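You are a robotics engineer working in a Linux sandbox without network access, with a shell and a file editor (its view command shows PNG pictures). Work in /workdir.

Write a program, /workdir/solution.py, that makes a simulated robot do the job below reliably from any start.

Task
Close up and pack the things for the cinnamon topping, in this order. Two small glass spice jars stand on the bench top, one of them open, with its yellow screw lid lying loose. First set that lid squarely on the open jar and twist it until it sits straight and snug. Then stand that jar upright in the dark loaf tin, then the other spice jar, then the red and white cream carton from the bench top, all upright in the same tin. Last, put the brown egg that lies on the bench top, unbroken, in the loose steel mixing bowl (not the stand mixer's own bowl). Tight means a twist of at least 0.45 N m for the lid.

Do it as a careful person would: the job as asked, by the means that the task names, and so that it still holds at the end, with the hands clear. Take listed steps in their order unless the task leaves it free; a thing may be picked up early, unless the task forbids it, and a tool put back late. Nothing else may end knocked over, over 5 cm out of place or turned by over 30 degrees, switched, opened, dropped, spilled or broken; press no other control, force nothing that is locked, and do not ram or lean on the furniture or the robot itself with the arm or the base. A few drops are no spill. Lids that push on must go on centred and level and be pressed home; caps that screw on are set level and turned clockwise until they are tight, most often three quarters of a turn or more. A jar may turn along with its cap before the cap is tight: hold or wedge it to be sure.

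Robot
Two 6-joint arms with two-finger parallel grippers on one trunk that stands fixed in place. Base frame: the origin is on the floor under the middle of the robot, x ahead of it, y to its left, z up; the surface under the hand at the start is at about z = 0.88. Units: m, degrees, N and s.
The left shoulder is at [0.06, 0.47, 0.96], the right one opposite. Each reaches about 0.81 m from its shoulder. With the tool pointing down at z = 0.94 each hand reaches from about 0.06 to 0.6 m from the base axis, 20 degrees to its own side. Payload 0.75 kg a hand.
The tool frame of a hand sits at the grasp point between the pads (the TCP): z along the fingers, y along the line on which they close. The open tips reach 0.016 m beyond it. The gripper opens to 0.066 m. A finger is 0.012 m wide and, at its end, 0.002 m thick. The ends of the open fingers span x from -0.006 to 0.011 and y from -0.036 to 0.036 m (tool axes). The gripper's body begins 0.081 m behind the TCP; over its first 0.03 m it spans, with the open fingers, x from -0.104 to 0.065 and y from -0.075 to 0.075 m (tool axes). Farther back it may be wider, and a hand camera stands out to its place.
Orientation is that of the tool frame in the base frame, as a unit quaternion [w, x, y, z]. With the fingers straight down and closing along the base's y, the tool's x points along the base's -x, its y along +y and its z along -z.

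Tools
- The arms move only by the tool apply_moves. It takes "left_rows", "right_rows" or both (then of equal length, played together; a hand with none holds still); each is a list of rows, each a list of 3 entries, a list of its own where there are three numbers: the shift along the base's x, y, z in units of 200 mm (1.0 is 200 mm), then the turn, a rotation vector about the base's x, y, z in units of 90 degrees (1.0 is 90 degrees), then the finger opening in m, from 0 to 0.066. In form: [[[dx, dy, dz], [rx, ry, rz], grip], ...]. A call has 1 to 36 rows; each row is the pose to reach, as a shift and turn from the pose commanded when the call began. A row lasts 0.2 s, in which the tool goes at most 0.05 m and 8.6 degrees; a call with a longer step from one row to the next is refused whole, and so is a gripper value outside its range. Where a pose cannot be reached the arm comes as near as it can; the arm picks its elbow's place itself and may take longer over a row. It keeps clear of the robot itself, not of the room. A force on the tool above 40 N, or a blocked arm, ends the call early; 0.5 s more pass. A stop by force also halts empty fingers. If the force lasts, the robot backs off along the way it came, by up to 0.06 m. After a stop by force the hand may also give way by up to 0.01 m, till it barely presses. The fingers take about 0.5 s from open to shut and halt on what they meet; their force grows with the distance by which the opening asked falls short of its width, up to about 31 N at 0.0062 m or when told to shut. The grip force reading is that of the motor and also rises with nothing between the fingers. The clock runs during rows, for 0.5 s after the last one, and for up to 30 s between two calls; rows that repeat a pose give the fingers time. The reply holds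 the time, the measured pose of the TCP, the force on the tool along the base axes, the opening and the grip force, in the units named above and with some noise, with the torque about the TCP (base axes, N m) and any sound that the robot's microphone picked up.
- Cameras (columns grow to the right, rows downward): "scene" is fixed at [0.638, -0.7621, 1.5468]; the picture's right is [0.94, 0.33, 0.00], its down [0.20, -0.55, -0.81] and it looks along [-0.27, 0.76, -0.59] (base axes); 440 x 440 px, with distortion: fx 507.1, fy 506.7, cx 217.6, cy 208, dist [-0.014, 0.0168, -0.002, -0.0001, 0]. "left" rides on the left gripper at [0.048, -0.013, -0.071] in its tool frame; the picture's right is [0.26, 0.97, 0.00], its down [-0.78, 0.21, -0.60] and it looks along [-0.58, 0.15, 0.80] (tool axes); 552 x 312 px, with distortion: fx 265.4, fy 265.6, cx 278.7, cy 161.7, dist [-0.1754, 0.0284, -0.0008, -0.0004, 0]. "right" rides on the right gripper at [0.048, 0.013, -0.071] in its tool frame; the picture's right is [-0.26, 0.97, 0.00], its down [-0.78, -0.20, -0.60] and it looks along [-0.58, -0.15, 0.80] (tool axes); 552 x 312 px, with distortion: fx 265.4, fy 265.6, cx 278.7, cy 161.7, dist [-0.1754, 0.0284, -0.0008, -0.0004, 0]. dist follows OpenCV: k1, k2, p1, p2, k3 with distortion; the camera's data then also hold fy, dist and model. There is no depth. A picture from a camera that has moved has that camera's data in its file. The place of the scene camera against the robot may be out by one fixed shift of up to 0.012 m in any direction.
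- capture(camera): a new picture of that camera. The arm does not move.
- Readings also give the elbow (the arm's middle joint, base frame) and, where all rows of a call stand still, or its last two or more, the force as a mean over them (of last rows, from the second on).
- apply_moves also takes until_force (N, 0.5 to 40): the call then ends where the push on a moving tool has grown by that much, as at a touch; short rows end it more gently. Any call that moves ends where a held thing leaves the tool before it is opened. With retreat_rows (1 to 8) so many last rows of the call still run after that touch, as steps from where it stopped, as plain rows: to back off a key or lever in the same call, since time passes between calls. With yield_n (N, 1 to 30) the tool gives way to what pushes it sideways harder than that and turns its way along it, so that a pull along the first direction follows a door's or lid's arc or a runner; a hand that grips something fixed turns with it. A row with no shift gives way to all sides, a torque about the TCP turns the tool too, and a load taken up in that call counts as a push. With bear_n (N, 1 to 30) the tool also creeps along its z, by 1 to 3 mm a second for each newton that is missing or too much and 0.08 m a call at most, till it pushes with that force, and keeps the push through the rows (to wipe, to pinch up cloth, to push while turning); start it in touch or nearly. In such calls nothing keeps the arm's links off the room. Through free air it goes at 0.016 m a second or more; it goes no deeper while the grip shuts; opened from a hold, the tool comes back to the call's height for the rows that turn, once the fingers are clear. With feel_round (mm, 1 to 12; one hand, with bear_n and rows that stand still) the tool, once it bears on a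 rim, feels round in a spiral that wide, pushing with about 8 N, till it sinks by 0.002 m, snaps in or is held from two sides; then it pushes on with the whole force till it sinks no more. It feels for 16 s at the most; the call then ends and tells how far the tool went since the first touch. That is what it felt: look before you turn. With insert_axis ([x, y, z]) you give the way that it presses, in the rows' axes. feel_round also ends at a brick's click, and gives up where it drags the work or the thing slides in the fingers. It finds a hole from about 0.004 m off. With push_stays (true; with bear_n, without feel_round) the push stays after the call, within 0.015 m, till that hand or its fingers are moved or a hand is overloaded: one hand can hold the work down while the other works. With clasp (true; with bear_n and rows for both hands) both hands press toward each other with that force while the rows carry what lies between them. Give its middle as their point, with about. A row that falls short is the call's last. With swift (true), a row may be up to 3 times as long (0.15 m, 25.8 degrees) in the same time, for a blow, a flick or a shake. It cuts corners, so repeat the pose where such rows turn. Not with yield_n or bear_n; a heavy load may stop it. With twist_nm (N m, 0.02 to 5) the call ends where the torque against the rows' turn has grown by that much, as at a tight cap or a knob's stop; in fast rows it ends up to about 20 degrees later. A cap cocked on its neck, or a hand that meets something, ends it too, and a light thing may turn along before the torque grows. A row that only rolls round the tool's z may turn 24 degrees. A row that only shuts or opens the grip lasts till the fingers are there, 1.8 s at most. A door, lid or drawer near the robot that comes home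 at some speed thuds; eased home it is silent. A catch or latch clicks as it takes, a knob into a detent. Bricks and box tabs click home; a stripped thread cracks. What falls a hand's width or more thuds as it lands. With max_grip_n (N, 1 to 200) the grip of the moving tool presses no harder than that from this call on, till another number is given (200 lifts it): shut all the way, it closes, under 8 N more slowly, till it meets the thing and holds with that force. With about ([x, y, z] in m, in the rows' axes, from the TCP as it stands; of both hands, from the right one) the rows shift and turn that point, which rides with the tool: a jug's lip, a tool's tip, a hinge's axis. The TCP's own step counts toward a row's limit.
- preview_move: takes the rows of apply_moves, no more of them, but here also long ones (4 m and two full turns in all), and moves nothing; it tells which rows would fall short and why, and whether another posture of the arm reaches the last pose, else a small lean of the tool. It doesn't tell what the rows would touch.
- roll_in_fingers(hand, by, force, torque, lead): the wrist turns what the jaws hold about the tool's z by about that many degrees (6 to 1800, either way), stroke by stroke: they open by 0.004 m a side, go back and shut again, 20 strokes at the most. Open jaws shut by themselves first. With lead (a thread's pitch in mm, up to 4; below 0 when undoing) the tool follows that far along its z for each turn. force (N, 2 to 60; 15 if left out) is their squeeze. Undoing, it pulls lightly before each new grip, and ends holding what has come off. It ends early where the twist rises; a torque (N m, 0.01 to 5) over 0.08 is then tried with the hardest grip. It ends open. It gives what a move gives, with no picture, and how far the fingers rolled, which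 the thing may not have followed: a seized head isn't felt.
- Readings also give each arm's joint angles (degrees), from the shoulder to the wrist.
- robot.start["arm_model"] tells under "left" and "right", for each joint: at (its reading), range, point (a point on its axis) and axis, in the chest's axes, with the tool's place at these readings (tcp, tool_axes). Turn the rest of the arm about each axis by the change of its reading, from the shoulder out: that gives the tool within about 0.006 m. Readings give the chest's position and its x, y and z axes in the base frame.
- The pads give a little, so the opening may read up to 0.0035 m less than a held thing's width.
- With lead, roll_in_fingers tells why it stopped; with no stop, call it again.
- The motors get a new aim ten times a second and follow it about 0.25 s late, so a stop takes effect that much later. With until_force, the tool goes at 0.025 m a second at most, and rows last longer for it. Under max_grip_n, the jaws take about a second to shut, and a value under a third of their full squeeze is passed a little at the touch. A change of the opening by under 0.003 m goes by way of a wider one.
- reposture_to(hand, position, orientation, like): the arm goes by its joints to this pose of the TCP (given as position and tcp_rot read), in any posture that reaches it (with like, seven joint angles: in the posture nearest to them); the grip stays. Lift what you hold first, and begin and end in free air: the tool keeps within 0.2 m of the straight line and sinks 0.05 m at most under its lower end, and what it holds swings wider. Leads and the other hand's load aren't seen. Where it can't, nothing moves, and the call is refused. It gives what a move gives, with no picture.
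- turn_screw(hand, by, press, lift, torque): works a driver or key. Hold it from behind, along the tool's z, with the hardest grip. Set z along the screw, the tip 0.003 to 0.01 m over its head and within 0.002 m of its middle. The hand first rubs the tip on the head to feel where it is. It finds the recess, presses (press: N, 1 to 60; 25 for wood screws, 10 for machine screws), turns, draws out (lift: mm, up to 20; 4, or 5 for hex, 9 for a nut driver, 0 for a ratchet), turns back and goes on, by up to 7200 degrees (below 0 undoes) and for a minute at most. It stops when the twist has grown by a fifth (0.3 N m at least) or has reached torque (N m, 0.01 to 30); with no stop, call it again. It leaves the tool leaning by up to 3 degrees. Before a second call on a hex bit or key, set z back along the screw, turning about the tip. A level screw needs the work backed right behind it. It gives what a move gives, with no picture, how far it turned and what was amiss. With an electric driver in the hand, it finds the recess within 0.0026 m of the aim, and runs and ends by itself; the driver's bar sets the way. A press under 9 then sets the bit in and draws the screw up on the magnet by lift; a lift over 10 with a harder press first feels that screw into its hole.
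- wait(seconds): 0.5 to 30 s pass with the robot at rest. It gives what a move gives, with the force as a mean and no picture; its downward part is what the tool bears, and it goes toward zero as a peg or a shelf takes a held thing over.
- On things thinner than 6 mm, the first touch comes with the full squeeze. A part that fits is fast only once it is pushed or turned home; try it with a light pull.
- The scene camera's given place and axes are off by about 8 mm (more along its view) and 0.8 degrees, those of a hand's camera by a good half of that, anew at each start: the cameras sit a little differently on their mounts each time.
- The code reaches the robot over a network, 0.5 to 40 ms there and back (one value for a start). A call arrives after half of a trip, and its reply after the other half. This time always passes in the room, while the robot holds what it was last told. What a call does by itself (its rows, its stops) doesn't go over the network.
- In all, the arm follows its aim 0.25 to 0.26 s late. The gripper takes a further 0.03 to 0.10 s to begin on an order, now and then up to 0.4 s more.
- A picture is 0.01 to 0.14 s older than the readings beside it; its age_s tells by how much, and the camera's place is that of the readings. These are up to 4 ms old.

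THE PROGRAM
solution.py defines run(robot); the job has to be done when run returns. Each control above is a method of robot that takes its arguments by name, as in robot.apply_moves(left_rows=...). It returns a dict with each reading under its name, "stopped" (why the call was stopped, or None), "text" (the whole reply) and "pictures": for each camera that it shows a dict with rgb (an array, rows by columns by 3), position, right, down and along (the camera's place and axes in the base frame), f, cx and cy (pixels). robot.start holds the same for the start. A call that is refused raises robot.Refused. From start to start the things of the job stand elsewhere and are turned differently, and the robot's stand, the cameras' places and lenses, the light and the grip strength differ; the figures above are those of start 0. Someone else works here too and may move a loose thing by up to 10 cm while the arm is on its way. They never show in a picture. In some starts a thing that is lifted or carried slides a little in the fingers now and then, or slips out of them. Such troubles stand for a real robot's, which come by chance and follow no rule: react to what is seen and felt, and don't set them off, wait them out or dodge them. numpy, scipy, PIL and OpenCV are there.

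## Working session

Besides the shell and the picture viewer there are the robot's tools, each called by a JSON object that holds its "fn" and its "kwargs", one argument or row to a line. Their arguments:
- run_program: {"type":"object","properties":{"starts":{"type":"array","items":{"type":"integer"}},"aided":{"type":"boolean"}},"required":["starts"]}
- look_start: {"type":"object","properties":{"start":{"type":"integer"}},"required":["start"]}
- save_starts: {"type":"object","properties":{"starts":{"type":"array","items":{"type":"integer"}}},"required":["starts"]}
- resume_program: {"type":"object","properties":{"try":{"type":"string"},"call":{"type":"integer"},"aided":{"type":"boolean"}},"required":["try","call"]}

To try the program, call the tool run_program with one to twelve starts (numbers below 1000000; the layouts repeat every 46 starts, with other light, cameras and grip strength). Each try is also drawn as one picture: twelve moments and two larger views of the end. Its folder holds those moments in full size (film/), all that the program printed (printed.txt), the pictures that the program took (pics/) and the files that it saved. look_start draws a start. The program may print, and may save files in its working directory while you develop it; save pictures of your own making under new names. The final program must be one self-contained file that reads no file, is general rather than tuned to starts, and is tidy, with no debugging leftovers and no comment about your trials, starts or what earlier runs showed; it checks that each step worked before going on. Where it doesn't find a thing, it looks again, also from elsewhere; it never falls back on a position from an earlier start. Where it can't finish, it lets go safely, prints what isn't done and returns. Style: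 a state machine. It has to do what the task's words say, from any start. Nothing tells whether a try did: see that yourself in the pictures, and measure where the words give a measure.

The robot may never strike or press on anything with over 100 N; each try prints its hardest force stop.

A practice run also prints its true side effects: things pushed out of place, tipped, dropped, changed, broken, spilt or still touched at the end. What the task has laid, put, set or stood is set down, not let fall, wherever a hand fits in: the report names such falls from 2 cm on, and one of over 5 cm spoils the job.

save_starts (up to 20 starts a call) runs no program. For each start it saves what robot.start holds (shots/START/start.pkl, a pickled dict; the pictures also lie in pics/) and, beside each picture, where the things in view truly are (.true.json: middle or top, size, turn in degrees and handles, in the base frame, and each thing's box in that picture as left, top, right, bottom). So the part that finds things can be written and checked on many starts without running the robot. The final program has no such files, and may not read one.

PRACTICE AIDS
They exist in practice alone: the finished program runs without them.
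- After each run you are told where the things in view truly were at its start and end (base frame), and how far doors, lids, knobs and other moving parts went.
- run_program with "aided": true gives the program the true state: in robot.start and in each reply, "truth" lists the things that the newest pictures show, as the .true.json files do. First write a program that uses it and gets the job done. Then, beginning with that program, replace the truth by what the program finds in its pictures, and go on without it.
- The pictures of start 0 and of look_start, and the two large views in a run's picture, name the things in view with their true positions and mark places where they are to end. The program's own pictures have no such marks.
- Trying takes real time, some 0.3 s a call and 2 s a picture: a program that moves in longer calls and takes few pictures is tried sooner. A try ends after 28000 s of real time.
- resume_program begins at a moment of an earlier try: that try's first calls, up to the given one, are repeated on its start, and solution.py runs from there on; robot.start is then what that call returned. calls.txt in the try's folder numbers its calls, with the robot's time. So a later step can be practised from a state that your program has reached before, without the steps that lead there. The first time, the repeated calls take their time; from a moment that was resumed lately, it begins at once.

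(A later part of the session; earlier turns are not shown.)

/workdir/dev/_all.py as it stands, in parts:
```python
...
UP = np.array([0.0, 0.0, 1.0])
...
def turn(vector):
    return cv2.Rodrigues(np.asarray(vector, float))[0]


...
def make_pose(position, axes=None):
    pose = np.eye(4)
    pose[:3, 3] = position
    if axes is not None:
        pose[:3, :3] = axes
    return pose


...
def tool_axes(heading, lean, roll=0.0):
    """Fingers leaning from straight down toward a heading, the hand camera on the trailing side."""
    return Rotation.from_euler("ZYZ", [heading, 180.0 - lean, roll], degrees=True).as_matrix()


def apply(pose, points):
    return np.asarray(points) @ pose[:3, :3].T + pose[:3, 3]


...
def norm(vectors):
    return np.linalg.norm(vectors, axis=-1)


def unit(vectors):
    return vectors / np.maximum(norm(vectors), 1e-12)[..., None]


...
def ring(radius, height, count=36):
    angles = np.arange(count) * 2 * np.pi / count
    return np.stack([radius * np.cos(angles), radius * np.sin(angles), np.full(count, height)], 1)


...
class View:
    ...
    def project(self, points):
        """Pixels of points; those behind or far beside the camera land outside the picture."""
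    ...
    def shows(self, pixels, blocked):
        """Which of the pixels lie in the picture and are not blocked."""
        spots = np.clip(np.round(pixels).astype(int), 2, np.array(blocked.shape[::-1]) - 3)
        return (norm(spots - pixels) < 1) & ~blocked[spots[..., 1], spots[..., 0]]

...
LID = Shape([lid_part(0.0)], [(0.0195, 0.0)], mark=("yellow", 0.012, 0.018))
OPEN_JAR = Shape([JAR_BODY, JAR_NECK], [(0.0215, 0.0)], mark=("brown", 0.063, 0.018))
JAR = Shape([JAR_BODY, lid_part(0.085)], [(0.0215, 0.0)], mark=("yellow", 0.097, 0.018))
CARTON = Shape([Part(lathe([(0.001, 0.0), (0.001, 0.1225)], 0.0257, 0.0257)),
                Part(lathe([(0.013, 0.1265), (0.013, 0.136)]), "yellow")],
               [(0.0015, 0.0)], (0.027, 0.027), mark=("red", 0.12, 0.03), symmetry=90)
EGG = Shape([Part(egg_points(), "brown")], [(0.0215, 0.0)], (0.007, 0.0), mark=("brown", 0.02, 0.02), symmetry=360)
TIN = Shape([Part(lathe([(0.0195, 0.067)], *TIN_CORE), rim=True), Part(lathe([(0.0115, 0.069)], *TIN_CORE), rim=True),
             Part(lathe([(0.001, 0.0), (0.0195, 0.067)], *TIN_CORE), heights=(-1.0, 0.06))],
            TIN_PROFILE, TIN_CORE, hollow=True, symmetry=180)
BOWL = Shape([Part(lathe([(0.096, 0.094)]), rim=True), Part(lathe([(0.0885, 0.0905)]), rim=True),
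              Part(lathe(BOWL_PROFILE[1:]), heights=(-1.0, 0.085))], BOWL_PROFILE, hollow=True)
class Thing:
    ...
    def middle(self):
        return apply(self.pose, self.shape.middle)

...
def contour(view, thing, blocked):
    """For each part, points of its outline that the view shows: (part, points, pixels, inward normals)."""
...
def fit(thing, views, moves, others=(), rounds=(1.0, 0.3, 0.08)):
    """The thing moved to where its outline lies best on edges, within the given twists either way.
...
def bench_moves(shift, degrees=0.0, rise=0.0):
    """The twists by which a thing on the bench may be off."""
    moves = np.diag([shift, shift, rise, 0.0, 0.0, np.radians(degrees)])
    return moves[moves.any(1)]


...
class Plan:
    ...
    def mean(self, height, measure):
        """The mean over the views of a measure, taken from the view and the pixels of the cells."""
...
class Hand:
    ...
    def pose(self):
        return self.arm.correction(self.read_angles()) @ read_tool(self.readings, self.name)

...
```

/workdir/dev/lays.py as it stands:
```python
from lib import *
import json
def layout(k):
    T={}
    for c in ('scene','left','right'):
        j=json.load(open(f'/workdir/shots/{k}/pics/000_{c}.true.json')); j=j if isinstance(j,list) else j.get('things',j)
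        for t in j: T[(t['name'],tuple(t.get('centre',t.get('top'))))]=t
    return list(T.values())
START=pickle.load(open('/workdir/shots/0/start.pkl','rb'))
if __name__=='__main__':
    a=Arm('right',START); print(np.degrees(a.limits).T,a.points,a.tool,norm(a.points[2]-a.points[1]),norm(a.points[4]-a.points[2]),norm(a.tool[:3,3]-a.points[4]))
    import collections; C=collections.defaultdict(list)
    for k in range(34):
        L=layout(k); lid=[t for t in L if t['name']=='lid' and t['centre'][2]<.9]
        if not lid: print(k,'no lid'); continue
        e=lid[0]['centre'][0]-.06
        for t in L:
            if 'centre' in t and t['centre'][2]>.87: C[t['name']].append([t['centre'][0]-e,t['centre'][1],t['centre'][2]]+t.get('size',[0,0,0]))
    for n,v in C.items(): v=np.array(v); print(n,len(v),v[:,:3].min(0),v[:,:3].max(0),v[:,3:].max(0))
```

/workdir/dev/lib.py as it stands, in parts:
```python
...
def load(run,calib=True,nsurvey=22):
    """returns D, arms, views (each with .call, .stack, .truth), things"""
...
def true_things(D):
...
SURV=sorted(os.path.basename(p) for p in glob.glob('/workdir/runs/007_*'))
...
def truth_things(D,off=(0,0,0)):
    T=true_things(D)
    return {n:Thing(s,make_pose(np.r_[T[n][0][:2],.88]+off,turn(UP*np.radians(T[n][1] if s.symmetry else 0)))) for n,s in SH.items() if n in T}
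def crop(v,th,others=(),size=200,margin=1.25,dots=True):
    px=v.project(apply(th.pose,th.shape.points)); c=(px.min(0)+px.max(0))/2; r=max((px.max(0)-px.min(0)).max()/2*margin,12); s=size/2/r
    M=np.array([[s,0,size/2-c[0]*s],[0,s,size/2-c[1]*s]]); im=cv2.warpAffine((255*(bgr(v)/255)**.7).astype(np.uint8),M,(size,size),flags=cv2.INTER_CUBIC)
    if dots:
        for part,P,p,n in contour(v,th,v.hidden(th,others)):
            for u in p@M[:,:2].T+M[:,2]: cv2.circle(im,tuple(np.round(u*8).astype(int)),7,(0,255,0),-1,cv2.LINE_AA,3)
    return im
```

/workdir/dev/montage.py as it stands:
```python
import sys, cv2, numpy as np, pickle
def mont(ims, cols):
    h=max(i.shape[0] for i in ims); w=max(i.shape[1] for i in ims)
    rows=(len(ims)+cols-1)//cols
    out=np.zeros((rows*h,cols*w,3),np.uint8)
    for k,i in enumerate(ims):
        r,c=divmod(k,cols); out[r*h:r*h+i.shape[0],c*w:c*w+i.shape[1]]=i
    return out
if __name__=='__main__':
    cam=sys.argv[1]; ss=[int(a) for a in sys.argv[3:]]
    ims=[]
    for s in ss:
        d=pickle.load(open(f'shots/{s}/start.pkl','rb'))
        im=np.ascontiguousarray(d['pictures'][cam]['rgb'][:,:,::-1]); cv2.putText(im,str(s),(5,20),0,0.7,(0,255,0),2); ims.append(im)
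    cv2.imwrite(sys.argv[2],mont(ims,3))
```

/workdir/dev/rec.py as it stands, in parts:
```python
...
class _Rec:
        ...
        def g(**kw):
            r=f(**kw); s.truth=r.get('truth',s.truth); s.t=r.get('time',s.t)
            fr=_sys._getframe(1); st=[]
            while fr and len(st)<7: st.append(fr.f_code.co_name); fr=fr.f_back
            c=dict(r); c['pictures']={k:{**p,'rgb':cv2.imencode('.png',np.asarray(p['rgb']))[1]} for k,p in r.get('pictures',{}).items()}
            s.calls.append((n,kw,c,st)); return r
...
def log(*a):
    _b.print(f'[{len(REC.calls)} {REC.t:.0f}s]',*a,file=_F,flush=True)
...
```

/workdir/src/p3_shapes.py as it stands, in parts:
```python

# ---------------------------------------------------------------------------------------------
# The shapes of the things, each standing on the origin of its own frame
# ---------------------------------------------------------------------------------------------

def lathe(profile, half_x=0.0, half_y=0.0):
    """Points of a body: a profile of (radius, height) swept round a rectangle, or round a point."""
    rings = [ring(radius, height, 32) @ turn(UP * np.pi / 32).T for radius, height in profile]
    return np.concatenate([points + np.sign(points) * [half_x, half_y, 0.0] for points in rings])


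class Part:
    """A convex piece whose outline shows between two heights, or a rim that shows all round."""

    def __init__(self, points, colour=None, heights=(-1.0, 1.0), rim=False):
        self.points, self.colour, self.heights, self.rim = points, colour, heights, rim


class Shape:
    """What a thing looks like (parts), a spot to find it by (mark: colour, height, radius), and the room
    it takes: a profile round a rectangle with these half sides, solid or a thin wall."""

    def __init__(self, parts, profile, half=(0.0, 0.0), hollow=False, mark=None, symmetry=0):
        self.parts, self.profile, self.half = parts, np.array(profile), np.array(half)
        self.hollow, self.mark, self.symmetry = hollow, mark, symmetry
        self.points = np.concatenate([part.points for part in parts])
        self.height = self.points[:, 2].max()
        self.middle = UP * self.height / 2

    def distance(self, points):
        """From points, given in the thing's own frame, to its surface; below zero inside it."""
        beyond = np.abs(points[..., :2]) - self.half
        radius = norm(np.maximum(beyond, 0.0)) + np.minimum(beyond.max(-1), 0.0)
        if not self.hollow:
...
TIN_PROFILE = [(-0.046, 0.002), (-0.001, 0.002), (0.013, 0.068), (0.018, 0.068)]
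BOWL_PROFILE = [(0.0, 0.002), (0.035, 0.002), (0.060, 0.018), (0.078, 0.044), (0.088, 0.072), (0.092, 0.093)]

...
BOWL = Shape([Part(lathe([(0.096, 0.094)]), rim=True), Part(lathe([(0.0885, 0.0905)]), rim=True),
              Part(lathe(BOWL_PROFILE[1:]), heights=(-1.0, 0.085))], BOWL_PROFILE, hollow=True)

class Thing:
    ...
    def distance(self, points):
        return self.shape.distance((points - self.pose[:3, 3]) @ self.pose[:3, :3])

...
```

```bash
cd /workdir/dev; python3 - <<'E'
from lays import *
import collections
C=collections.defaultdict(list)
for run in SURV:
    D=pickle.load(open(f'/workdir/runs/{run}/log.pkl','rb')); T=true_things(D); e=T['lid'][0][0]-.06
    for n,(c,y,t) in T.items(): C[n].append(list(c-[e,0,0])+(t.get('size',[0,0,0])+[0])[:3])
    print(run,e,T['bowl'][0],norm(T['bowl'][0][:2]-[.06,-.47]))
for n,v in C.items(): v=np.array(v); print(n,len(v),v[:,:3].min(0),v[:,:3].max(0),v[:,3:].max(0))
print(sorted({t['name'] for k in range(34) for t in layout(k)}))
print([(k,t['centre'][:2]) for k in range(34) for t in layout(k) if 'mixing' in t['name']])
E
cat lay.py
```

```text
007_start0 0.25 [ 0.66 -0.28  0.88] 0.6303181736234487
007_start1 0.25 [ 0.67 -0.26  0.93] 0.6486239280199274
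007_start10 0.35 [ 0.71 -0.24  0.93] 0.6891131982482994
007_start12 0.3 [ 0.74 -0.19  0.88] 0.7365385258083924
007_start17 0.35 [ 0.69 -0.22  0.93] 0.6826162904589956
007_start2 0.25 [ 0.62 -0.19  0.93] 0.6278956919743914
007_start27 0.35 [ 0.71 -0.12  0.88] 0.7385885187301519
007_start6 0.25 [ 0.64 -0.23  0.88] 0.625082394568908
x 8 [0.12 0.   0.88] [0.19 0.14 0.88] [0.21 0.09 0.  ]
carton 8 [0.12 0.25 0.95] [0.19 0.41 0.95] [0.06 0.06 0.13]
egg 8 [ 0.02 -0.39  0.9 ] [ 0.29 -0.22  0.9 ] [0.04 0.04 0.06]
bowl 8 [ 0.34 -0.28  0.88] [ 0.44 -0.12  0.93] [0.19 0.19 0.1 ]
cap 8 [0.12 0.25 1.01] [0.19 0.41 1.01] [0.03 0.03 0.01]
lid 8 [ 0.06 -0.12  0.89] [ 0.06 -0.02  0.89] [0.04 0.04 0.02]
tin 8 [0.12 0.   0.92] [0.19 0.14 0.92] [0.25 0.13 0.07]
jarlid 8 [0.04 0.03 0.97] [0.08 0.37 0.97] [0.04 0.04 0.02]
stand mixer beater 2 [0.45 0.49 1.01] [0.45 0.49 1.01] [0. 0. 0.]
mixer bowl 2 [0.45 0.47 1.  ] [0.45 0.47 1.  ] [0.24 0.2  0.15]
microwave power dial 2 [0.4  0.74 1.07] [0.4  0.74 1.07] [0. 0. 0.]
baking tray 8 [ 0.13 -0.75  0.89] [ 0.13 -0.65  0.89] [0.45 0.33 0.03]
stiff baking liner 8 [ 0.13 -0.75  0.88] [ 0.13 -0.65  0.88] [0.42 0.29 0.  ]
raw bun 8 [0.37 0.13 0.9 ] [0.37 0.27 0.91] [0. 0. 0.]
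small baking tray 7 [0.39 0.17 0.89] [0.4  0.27 0.89] [0.33 0.24 0.03]
jar1 8 [ 0.02 -0.25  0.93] [ 0.19 -0.05  0.93] [0.04 0.04 0.1 ]
jar2 8 [0.04 0.03 0.93] [0.08 0.37 0.93] [0.04 0.04 0.1 ]
top steel cabinet drawer 5 [ 0.26 -0.06  0.74] [0.26 0.04 0.74] [0. 0. 0.]
raw dough twist 1 [ 0.15 -0.78  0.89] [ 0.15 -0.78  0.89] [0. 0. 0.]
['baking tray', 'bowl', 'egg', 'lid', 'loaf tin', 'microwave power dial', 'mixer bowl', 'raw bun', 'raw dough twist', 'single cream carton', 'small baking tray', 'spice jar', 'stand mixer beater', 'steel mixing bowl', 'stiff baking liner', 'tin']
[(9, [0.628, -0.247]), (14, [0.602, -0.268]), (20, [0.662, -0.136]), (24, [0.653, -0.241]), (25, [0.588, -0.176]), (29, [0.65, -0.145]), (32, [0.606, -0.232])]
import json,glob,pickle,numpy as np,os
for s in sorted(int(x) for x in os.listdir('shots')):
    th={}
    for c in ['scene','left','right']:
        for t in json.load(open(f'shots/{s}/pics/000_{c}.true.json'))['things']:
            p=t.get('centre',t.get('top'))
            th[(t['name'],tuple(p))]=t
    d=pickle.load(open(f'shots/{s}/start.pkl','rb'))
    o=[]
    for (n,p),t in sorted(th.items()):
        if n in('spice jar','single cream carton','egg','bowl','lid','loaf tin'):
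            if n=='lid' and p[2]>0.92: continue
            o.append(f"{n[:6]}({p[0]:.3f},{p[1]:.3f},{p[2]:.3f}|{t['yaw']:.0f})")
    print(s,' '.join(o))
    print('    L',d['left_position'],'R',d['right_position'],d['chest position'], d['pictures']['right']['f'], d['pictures']['scene']['position'])
```

```bash
cd /workdir/dev; cat >> lays.py <<'E'
def scene_of(k):
    L=layout(k); g=lambda n:[t for t in L if t['name']==n]; P=lambda t,yaw=0:make_pose(list(t.get('centre',t.get('top'))[:2])+[.88],turn(UP*np.radians(yaw)))
    lids=g('lid'); lid=[t for t in lids if t['centre'][2]<.9][0]; jars=sorted(g('spice jar'),key=lambda t:t['centre'][1])
    T=dict(lid=Thing(LID,P(lid)),jar1=Thing(OPEN_JAR,P(jars[0])),jar2=Thing(JAR,P(jars[1])),carton=Thing(CARTON,P(g('single cream carton')[0],g('single cream carton')[0]['yaw'])),
      egg=Thing(EGG,P(g('egg')[0],g('egg')[0]['yaw']+90)),tin=Thing(TIN,P(g('loaf tin')[0],g('loaf tin')[0]['yaw'])),bowl=Thing(BOWL,P((g('bowl')+g('steel mixing bowl'))[0])))
    return T,lid['centre'][0]-.06
E
cat > t17.py <<'E'
from lays import *
print(sorted(round(float(norm(scene_of(k)[0]['bowl'].pose[:2,3]-[.06,-.47])),3) for k in range(34)))
print([t for t in layout(0) if t['name']=='bowl'])
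ims=[]
for run in ('007_start2','007_start27','007_start6'):
  D,arms,V=load(run); T=truth_things(D); f=fit(T['bowl'],V,bench_moves(.015,0,.006))
  vs=[v for v in V if v.shows(v.project(apply(f.pose,f.shape.points)),v.fingers).mean()>.8]; el=lambda v:unit(v.position-f.middle())[2]
  vs.sort(key=el)
  for v in vs[:3]+vs[-1:]:
    im=crop(v,f,(),400,1.1,dots=False); px=v.project(apply(f.pose,f.shape.points)); c=(px.min(0)+px.max(0))/2; s=200/((px.max(0)-px.min(0)).max()/2*1.1)
    pts=np.concatenate([P for _,P,_,_ in contour(v,f,v.fingers)][::1]+[apply(f.pose,ring(.035,.002,24))])
    for u in (v.project(pts)-c)*s+200: cv2.circle(im,tuple(np.round(u).astype(int)),1,(0,255,0),-1)
    ims.append(im)
cv2.imwrite('m1.png',mont(ims,4))
E
python3 t17.py
```

```text
Traceback (most recent call last):
  File "/workdir/dev/t17.py", line 2, in <module>
    print(sorted(round(float(norm(scene_of(k)[0]['bowl'].pose[:2,3]-[.06,-.47])),3) for k in range(34)))
          ~~~~~~^^^^^^^^^^^^^^^^^^^^^^^^^^^^^^^^^^^^^^^^^^^^^^^^^^^^^^^^^^^^^^^^^^^^^^^^^^^^^^^^^^^^^^^
  File "/workdir/dev/t17.py", line 2, in <genexpr>
    print(sorted(round(float(norm(scene_of(k)[0]['bowl'].pose[:2,3]-[.06,-.47])),3) for k in range(34)))
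                                  ~~~~~~~~^^^
  File "/workdir/dev/lays.py", line 24, in scene_of
    egg=Thing(EGG,P(g('egg')[0],g('egg')[0]['yaw']+90)),tin=Thing(TIN,P(g('loaf tin')[0],g('loaf tin')[0]['yaw'])),bowl=Thing(BOWL,P((g('bowl')+g('steel mixing bowl'))[0])))
                                                                                                                                     ~~~~~~~~~~~~~~~~~~~~~~~~~~~~~~~~~~^^^
IndexError: list index out of range
```

View /workdir/dev/m1.png

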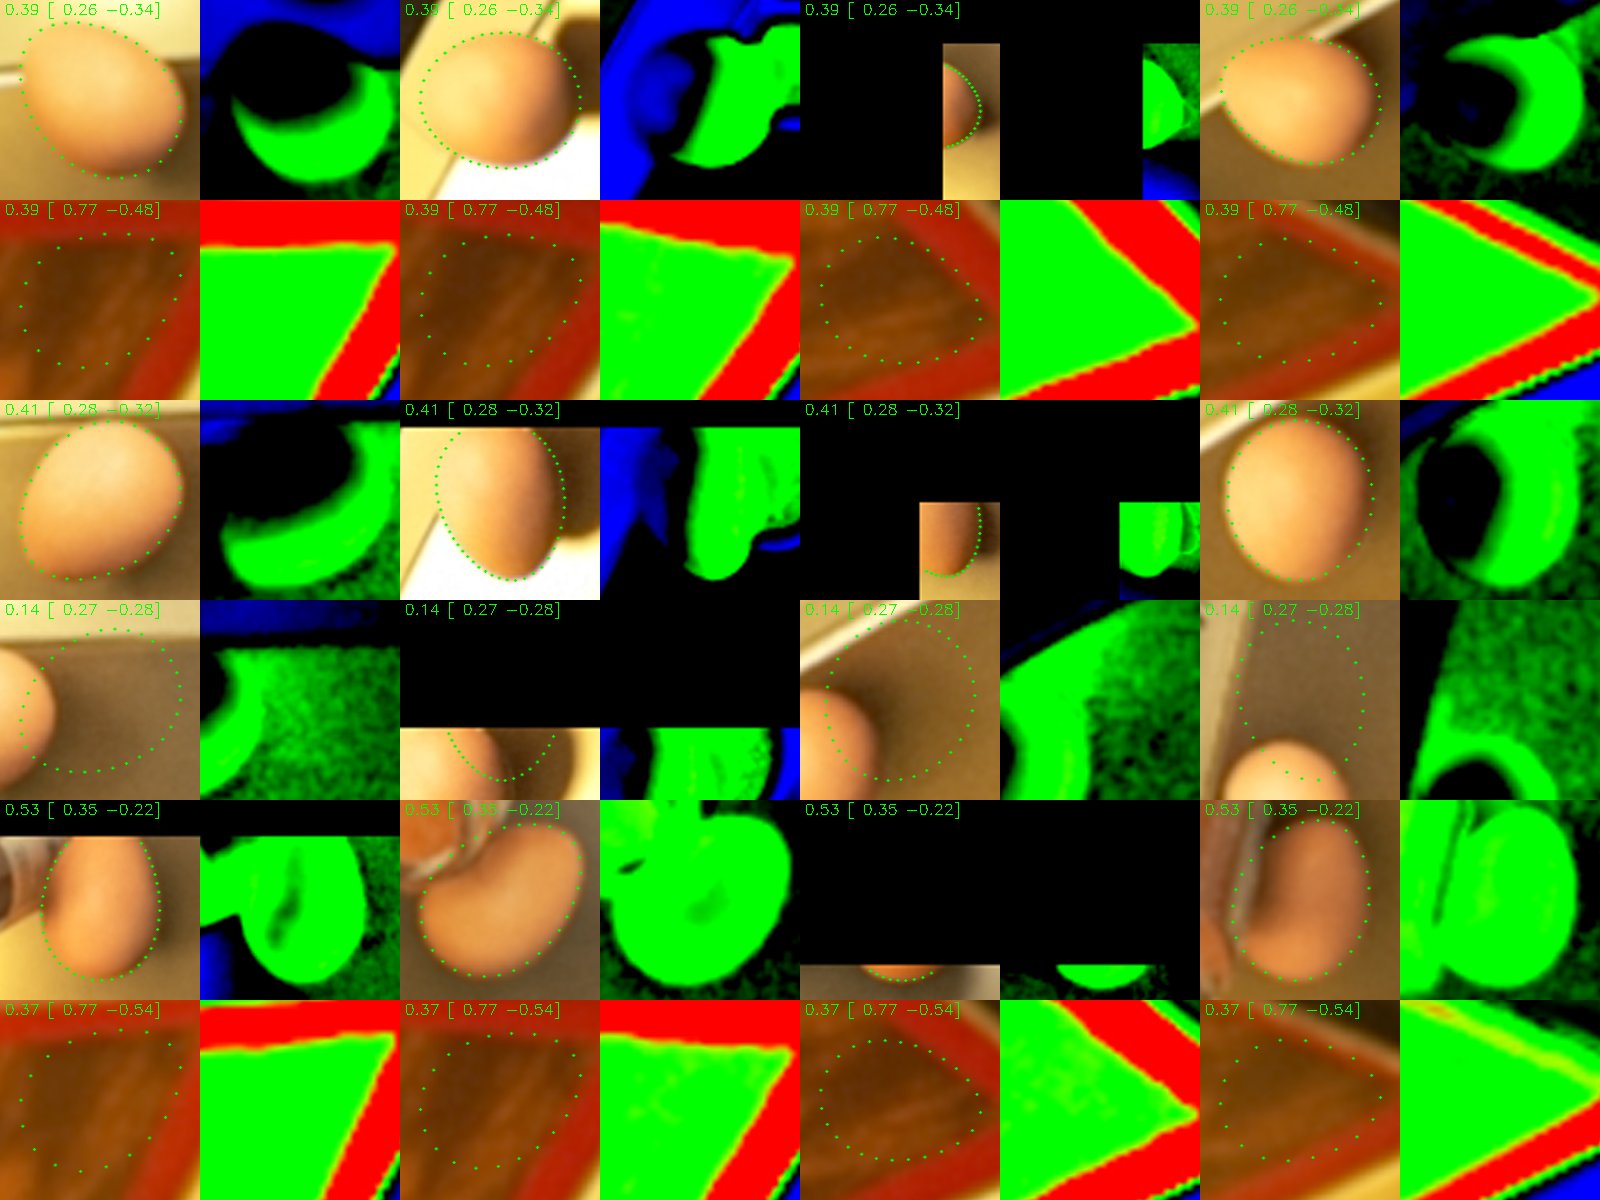

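```bash
cd /workdir/dev; sed -i "s/(g('bowl')+g('steel mixing bowl'))\[0\]/(g('bowl')+g('steel mixing bowl')+[dict(centre=[lid['centre'][0]+.32,-.22])])[0]/" lays.py; python3 t17.py
```

```text
[0.578, 0.596, 0.604, 0.61, 0.622, 0.622, 0.622, 0.622, 0.622, 0.622, 0.622, 0.625, 0.63, 0.636, 0.669, 0.669, 0.669, 0.669, 0.669, 0.669, 0.669, 0.669, 0.669, 0.669, 0.669, 0.674, 0.676, 0.683, 0.688, 0.715, 0.715, 0.717, 0.737, 0.739]
[{'name': 'bowl', 'top': [0.661, -0.28, 0.884], 'size': [0.064, 0.064], 'yaw': -158.0}]
```

View /workdir/dev/m1.png

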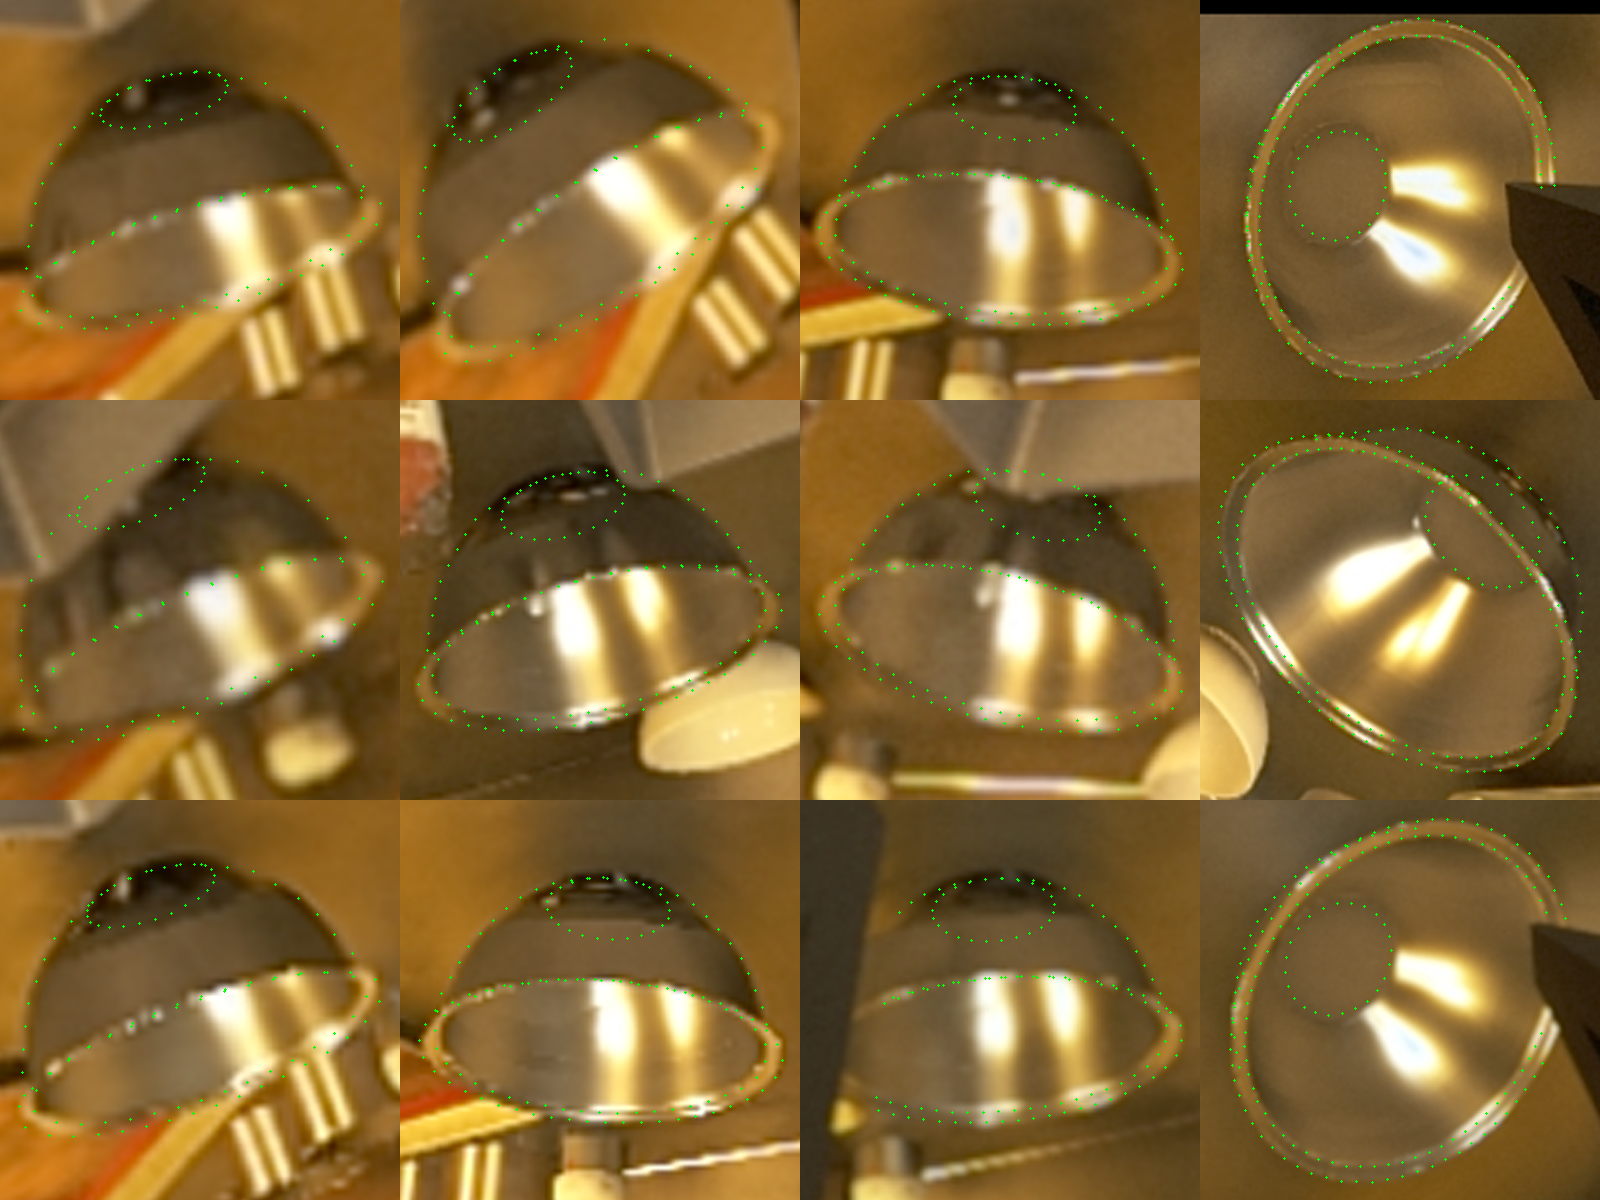

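```bash
cd /workdir/dev; python3 - <<'E'
p='/workdir/src/p3_shapes.py'; s=open(p).read()
s=s.replace("BOWL_PROFILE = [(0.0, 0.002), (0.035, 0.002), (0.060, 0.018), (0.078, 0.044), (0.088, 0.072), (0.092, 0.093)]","BOWL_PROFILE = [(0.0, 0.002), (0.038, 0.002), (0.059, 0.019), (0.076, 0.044), (0.086, 0.072), (0.09, 0.093), (0.094, 0.093)]")
s=s.replace("Part(lathe(BOWL_PROFILE[1:]),","Part(lathe(BOWL_PROFILE[1:-1]),")
open(p,'w').write(s)
open('/workdir/src/p6_plan.py','w').write('''

# ---------------------------------------------------------------------------------------------
# Room for the hand
# ---------------------------------------------------------------------------------------------

def finger_spheres(opening):
    """The fingers as rows of (x, y, z, radius) in the tool frame."""
    spheres = []
    for z in (0.013, 0.004, -0.006, -0.018, -0.032, -0.048, -0.068):
        radius, low, high = (np.interp(-z, [-0.016, 0.045, 0.085], values) for values in
                             ([0.002, 0.010, 0.016], [-0.006, -0.019, -0.030], [0.008, 0.026, 0.026]))
        spheres += [(x, side * (opening / 2 + radius), z, radius)
                    for x in (low + radius, high - radius) for side in (-1, 1)]
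    return np.array(spheres)


BODY_SPHERES = np.array([(x, y, -0.095, 0.015) for x in (-0.011, 0.011) for y in np.linspace(-0.061, 0.061, 6)]
                        + [(x, y, -0.104, 0.015) for x in (-0.04, -0.066, -0.092) for y in (-0.012, 0.012)]
                        + [(0.052, y, -0.075, 0.016) for y in (-0.012, 0.012)]
                        + [(0.04, 0.0, -0.105, 0.026), (-0.09, 0.0, -0.135, 0.032)]
                        + [(0.0, 0.0, z, 0.042) for z in (-0.135, -0.175, -0.215)])


def gripper_spheres(opening):
    return np.concatenate([finger_spheres(opening), BODY_SPHERES])


def carried(poses, spheres):
    """The centres of the spheres at each of the poses."""
    return spheres[:, :3] @ np.swapaxes(poses[..., :3, :3], -1, -2) + poses[..., None, :3, 3]
''')
E
cat > t18.py <<'E'
from lib import *
bowl=Thing(BOWL,np.eye(4)); S=gripper_spheres(.05)
def seat(rho):
    zs=np.arange(.02,.12,.0005); d=bowl.distance(np.c_[np.full(len(zs),rho),0*zs,zs]); return zs[np.argmax(d>.021)]
for ahead in (0,.008):
 for margin in (0.004,0,-.004):
  res=[]
  for rho in np.arange(-.02,.062,.003):
    for up in (0,.01,.018,.028,.038):
        z=max(seat(abs(rho)),.025+up); 
        if z>.0255+up: continue
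        L,Rr=np.meshgrid(np.arange(0,60,2),np.arange(0,181,15)); A=np.array([tool_axes(0,l,r) for l,r in zip(L.ravel(),Rr.ravel())]) if 'A' not in globals() else A
        T=np.tile(np.eye(4),(len(A),1,1)); T[:,:3,:3]=A; T[:,:3,3]=[-rho,0,z]-ahead*A[:,:,2]
        ok=(bowl.distance(carried(T,S))-S[:,3]).min(1)>margin
        w=T[:,:3,3]-.2*A[:,:,2]+[0,0,-.08]; d=np.sqrt(.595**2-w[:,2]**2)-w[:,0]; d[~ok]=0; i=d.argmax(); res.append((up,d[i],rho,L.ravel()[i],Rr.ravel()[i],z-seat(abs(rho))))
  print(ahead,margin,' | '.join('up %.3f d %.3f rho %.3f L%d R%d free %.3f'%max([r for r in res if r[0]==u],key=lambda r:r[1]) for u in (0,.01,.018,.028,.038)))
E
python3 t18.py
```

```text
0 0.004 up 0.000 d 0.653 rho 0.019 L16 R180 free 0.000 | up 0.010 d 0.679 rho 0.019 L24 R180 free 0.010 | up 0.018 d 0.692 rho 0.013 L30 R180 free 0.018 | up 0.028 d 0.707 rho 0.010 L36 R180 free 0.028 | up 0.038 d 0.727 rho 0.007 L44 R180 free 0.038
0 0 up 0.000 d 0.669 rho 0.028 L18 R180 free 0.000 | up 0.010 d 0.693 rho 0.019 L28 R180 free 0.010 | up 0.018 d 0.706 rho 0.013 L34 R180 free 0.018 | up 0.028 d 0.720 rho 0.010 L40 R180 free 0.028 | up 0.038 d 0.742 rho 0.004 L50 R180 free 0.038
0 -0.004 up 0.000 d 0.694 rho 0.025 L26 R180 free 0.000 | up 0.010 d 0.801 rho 0.040 L58 R90 free 0.001 | up 0.018 d 0.792 rho 0.046 L52 R90 free 0.002 | up 0.028 d 0.791 rho 0.052 L50 R90 free 0.003 | up 0.038 d 0.784 rho 0.058 L46 R90 free 0.001
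0.008 0.004 up 0.000 d 0.668 rho 0.019 L20 R180 free 0.000 | up 0.010 d 0.689 rho 0.013 L28 R180 free 0.010 | up 0.018 d 0.703 rho 0.007 L34 R180 free 0.018 | up 0.028 d 0.718 rho 0.004 L40 R180 free 0.028 | up 0.038 d 0.735 rho -0.002 L48 R180 free 0.038
0.008 0 up 0.000 d 0.687 rho 0.016 L26 R180 free 0.000 | up 0.010 d 0.708 rho 0.010 L34 R180 free 0.010 | up 0.018 d 0.716 rho 0.007 L38 R180 free 0.018 | up 0.028 d 0.734 rho 0.001 L46 R180 free 0.028 | up 0.038 d 0.747 rho 0.022 L44 R180 free 0.038
0.008 -0.004 up 0.000 d 0.797 rho 0.028 L58 R75 free 0.000 | up 0.010 d 0.808 rho 0.040 L58 R90 free 0.001 | up 0.018 d 0.813 rho 0.046 L58 R75 free 0.002 | up 0.028 d 0.818 rho 0.052 L58 R75 free 0.003 | up 0.038 d 0.822 rho 0.058 L58 R90 free 0.001
```

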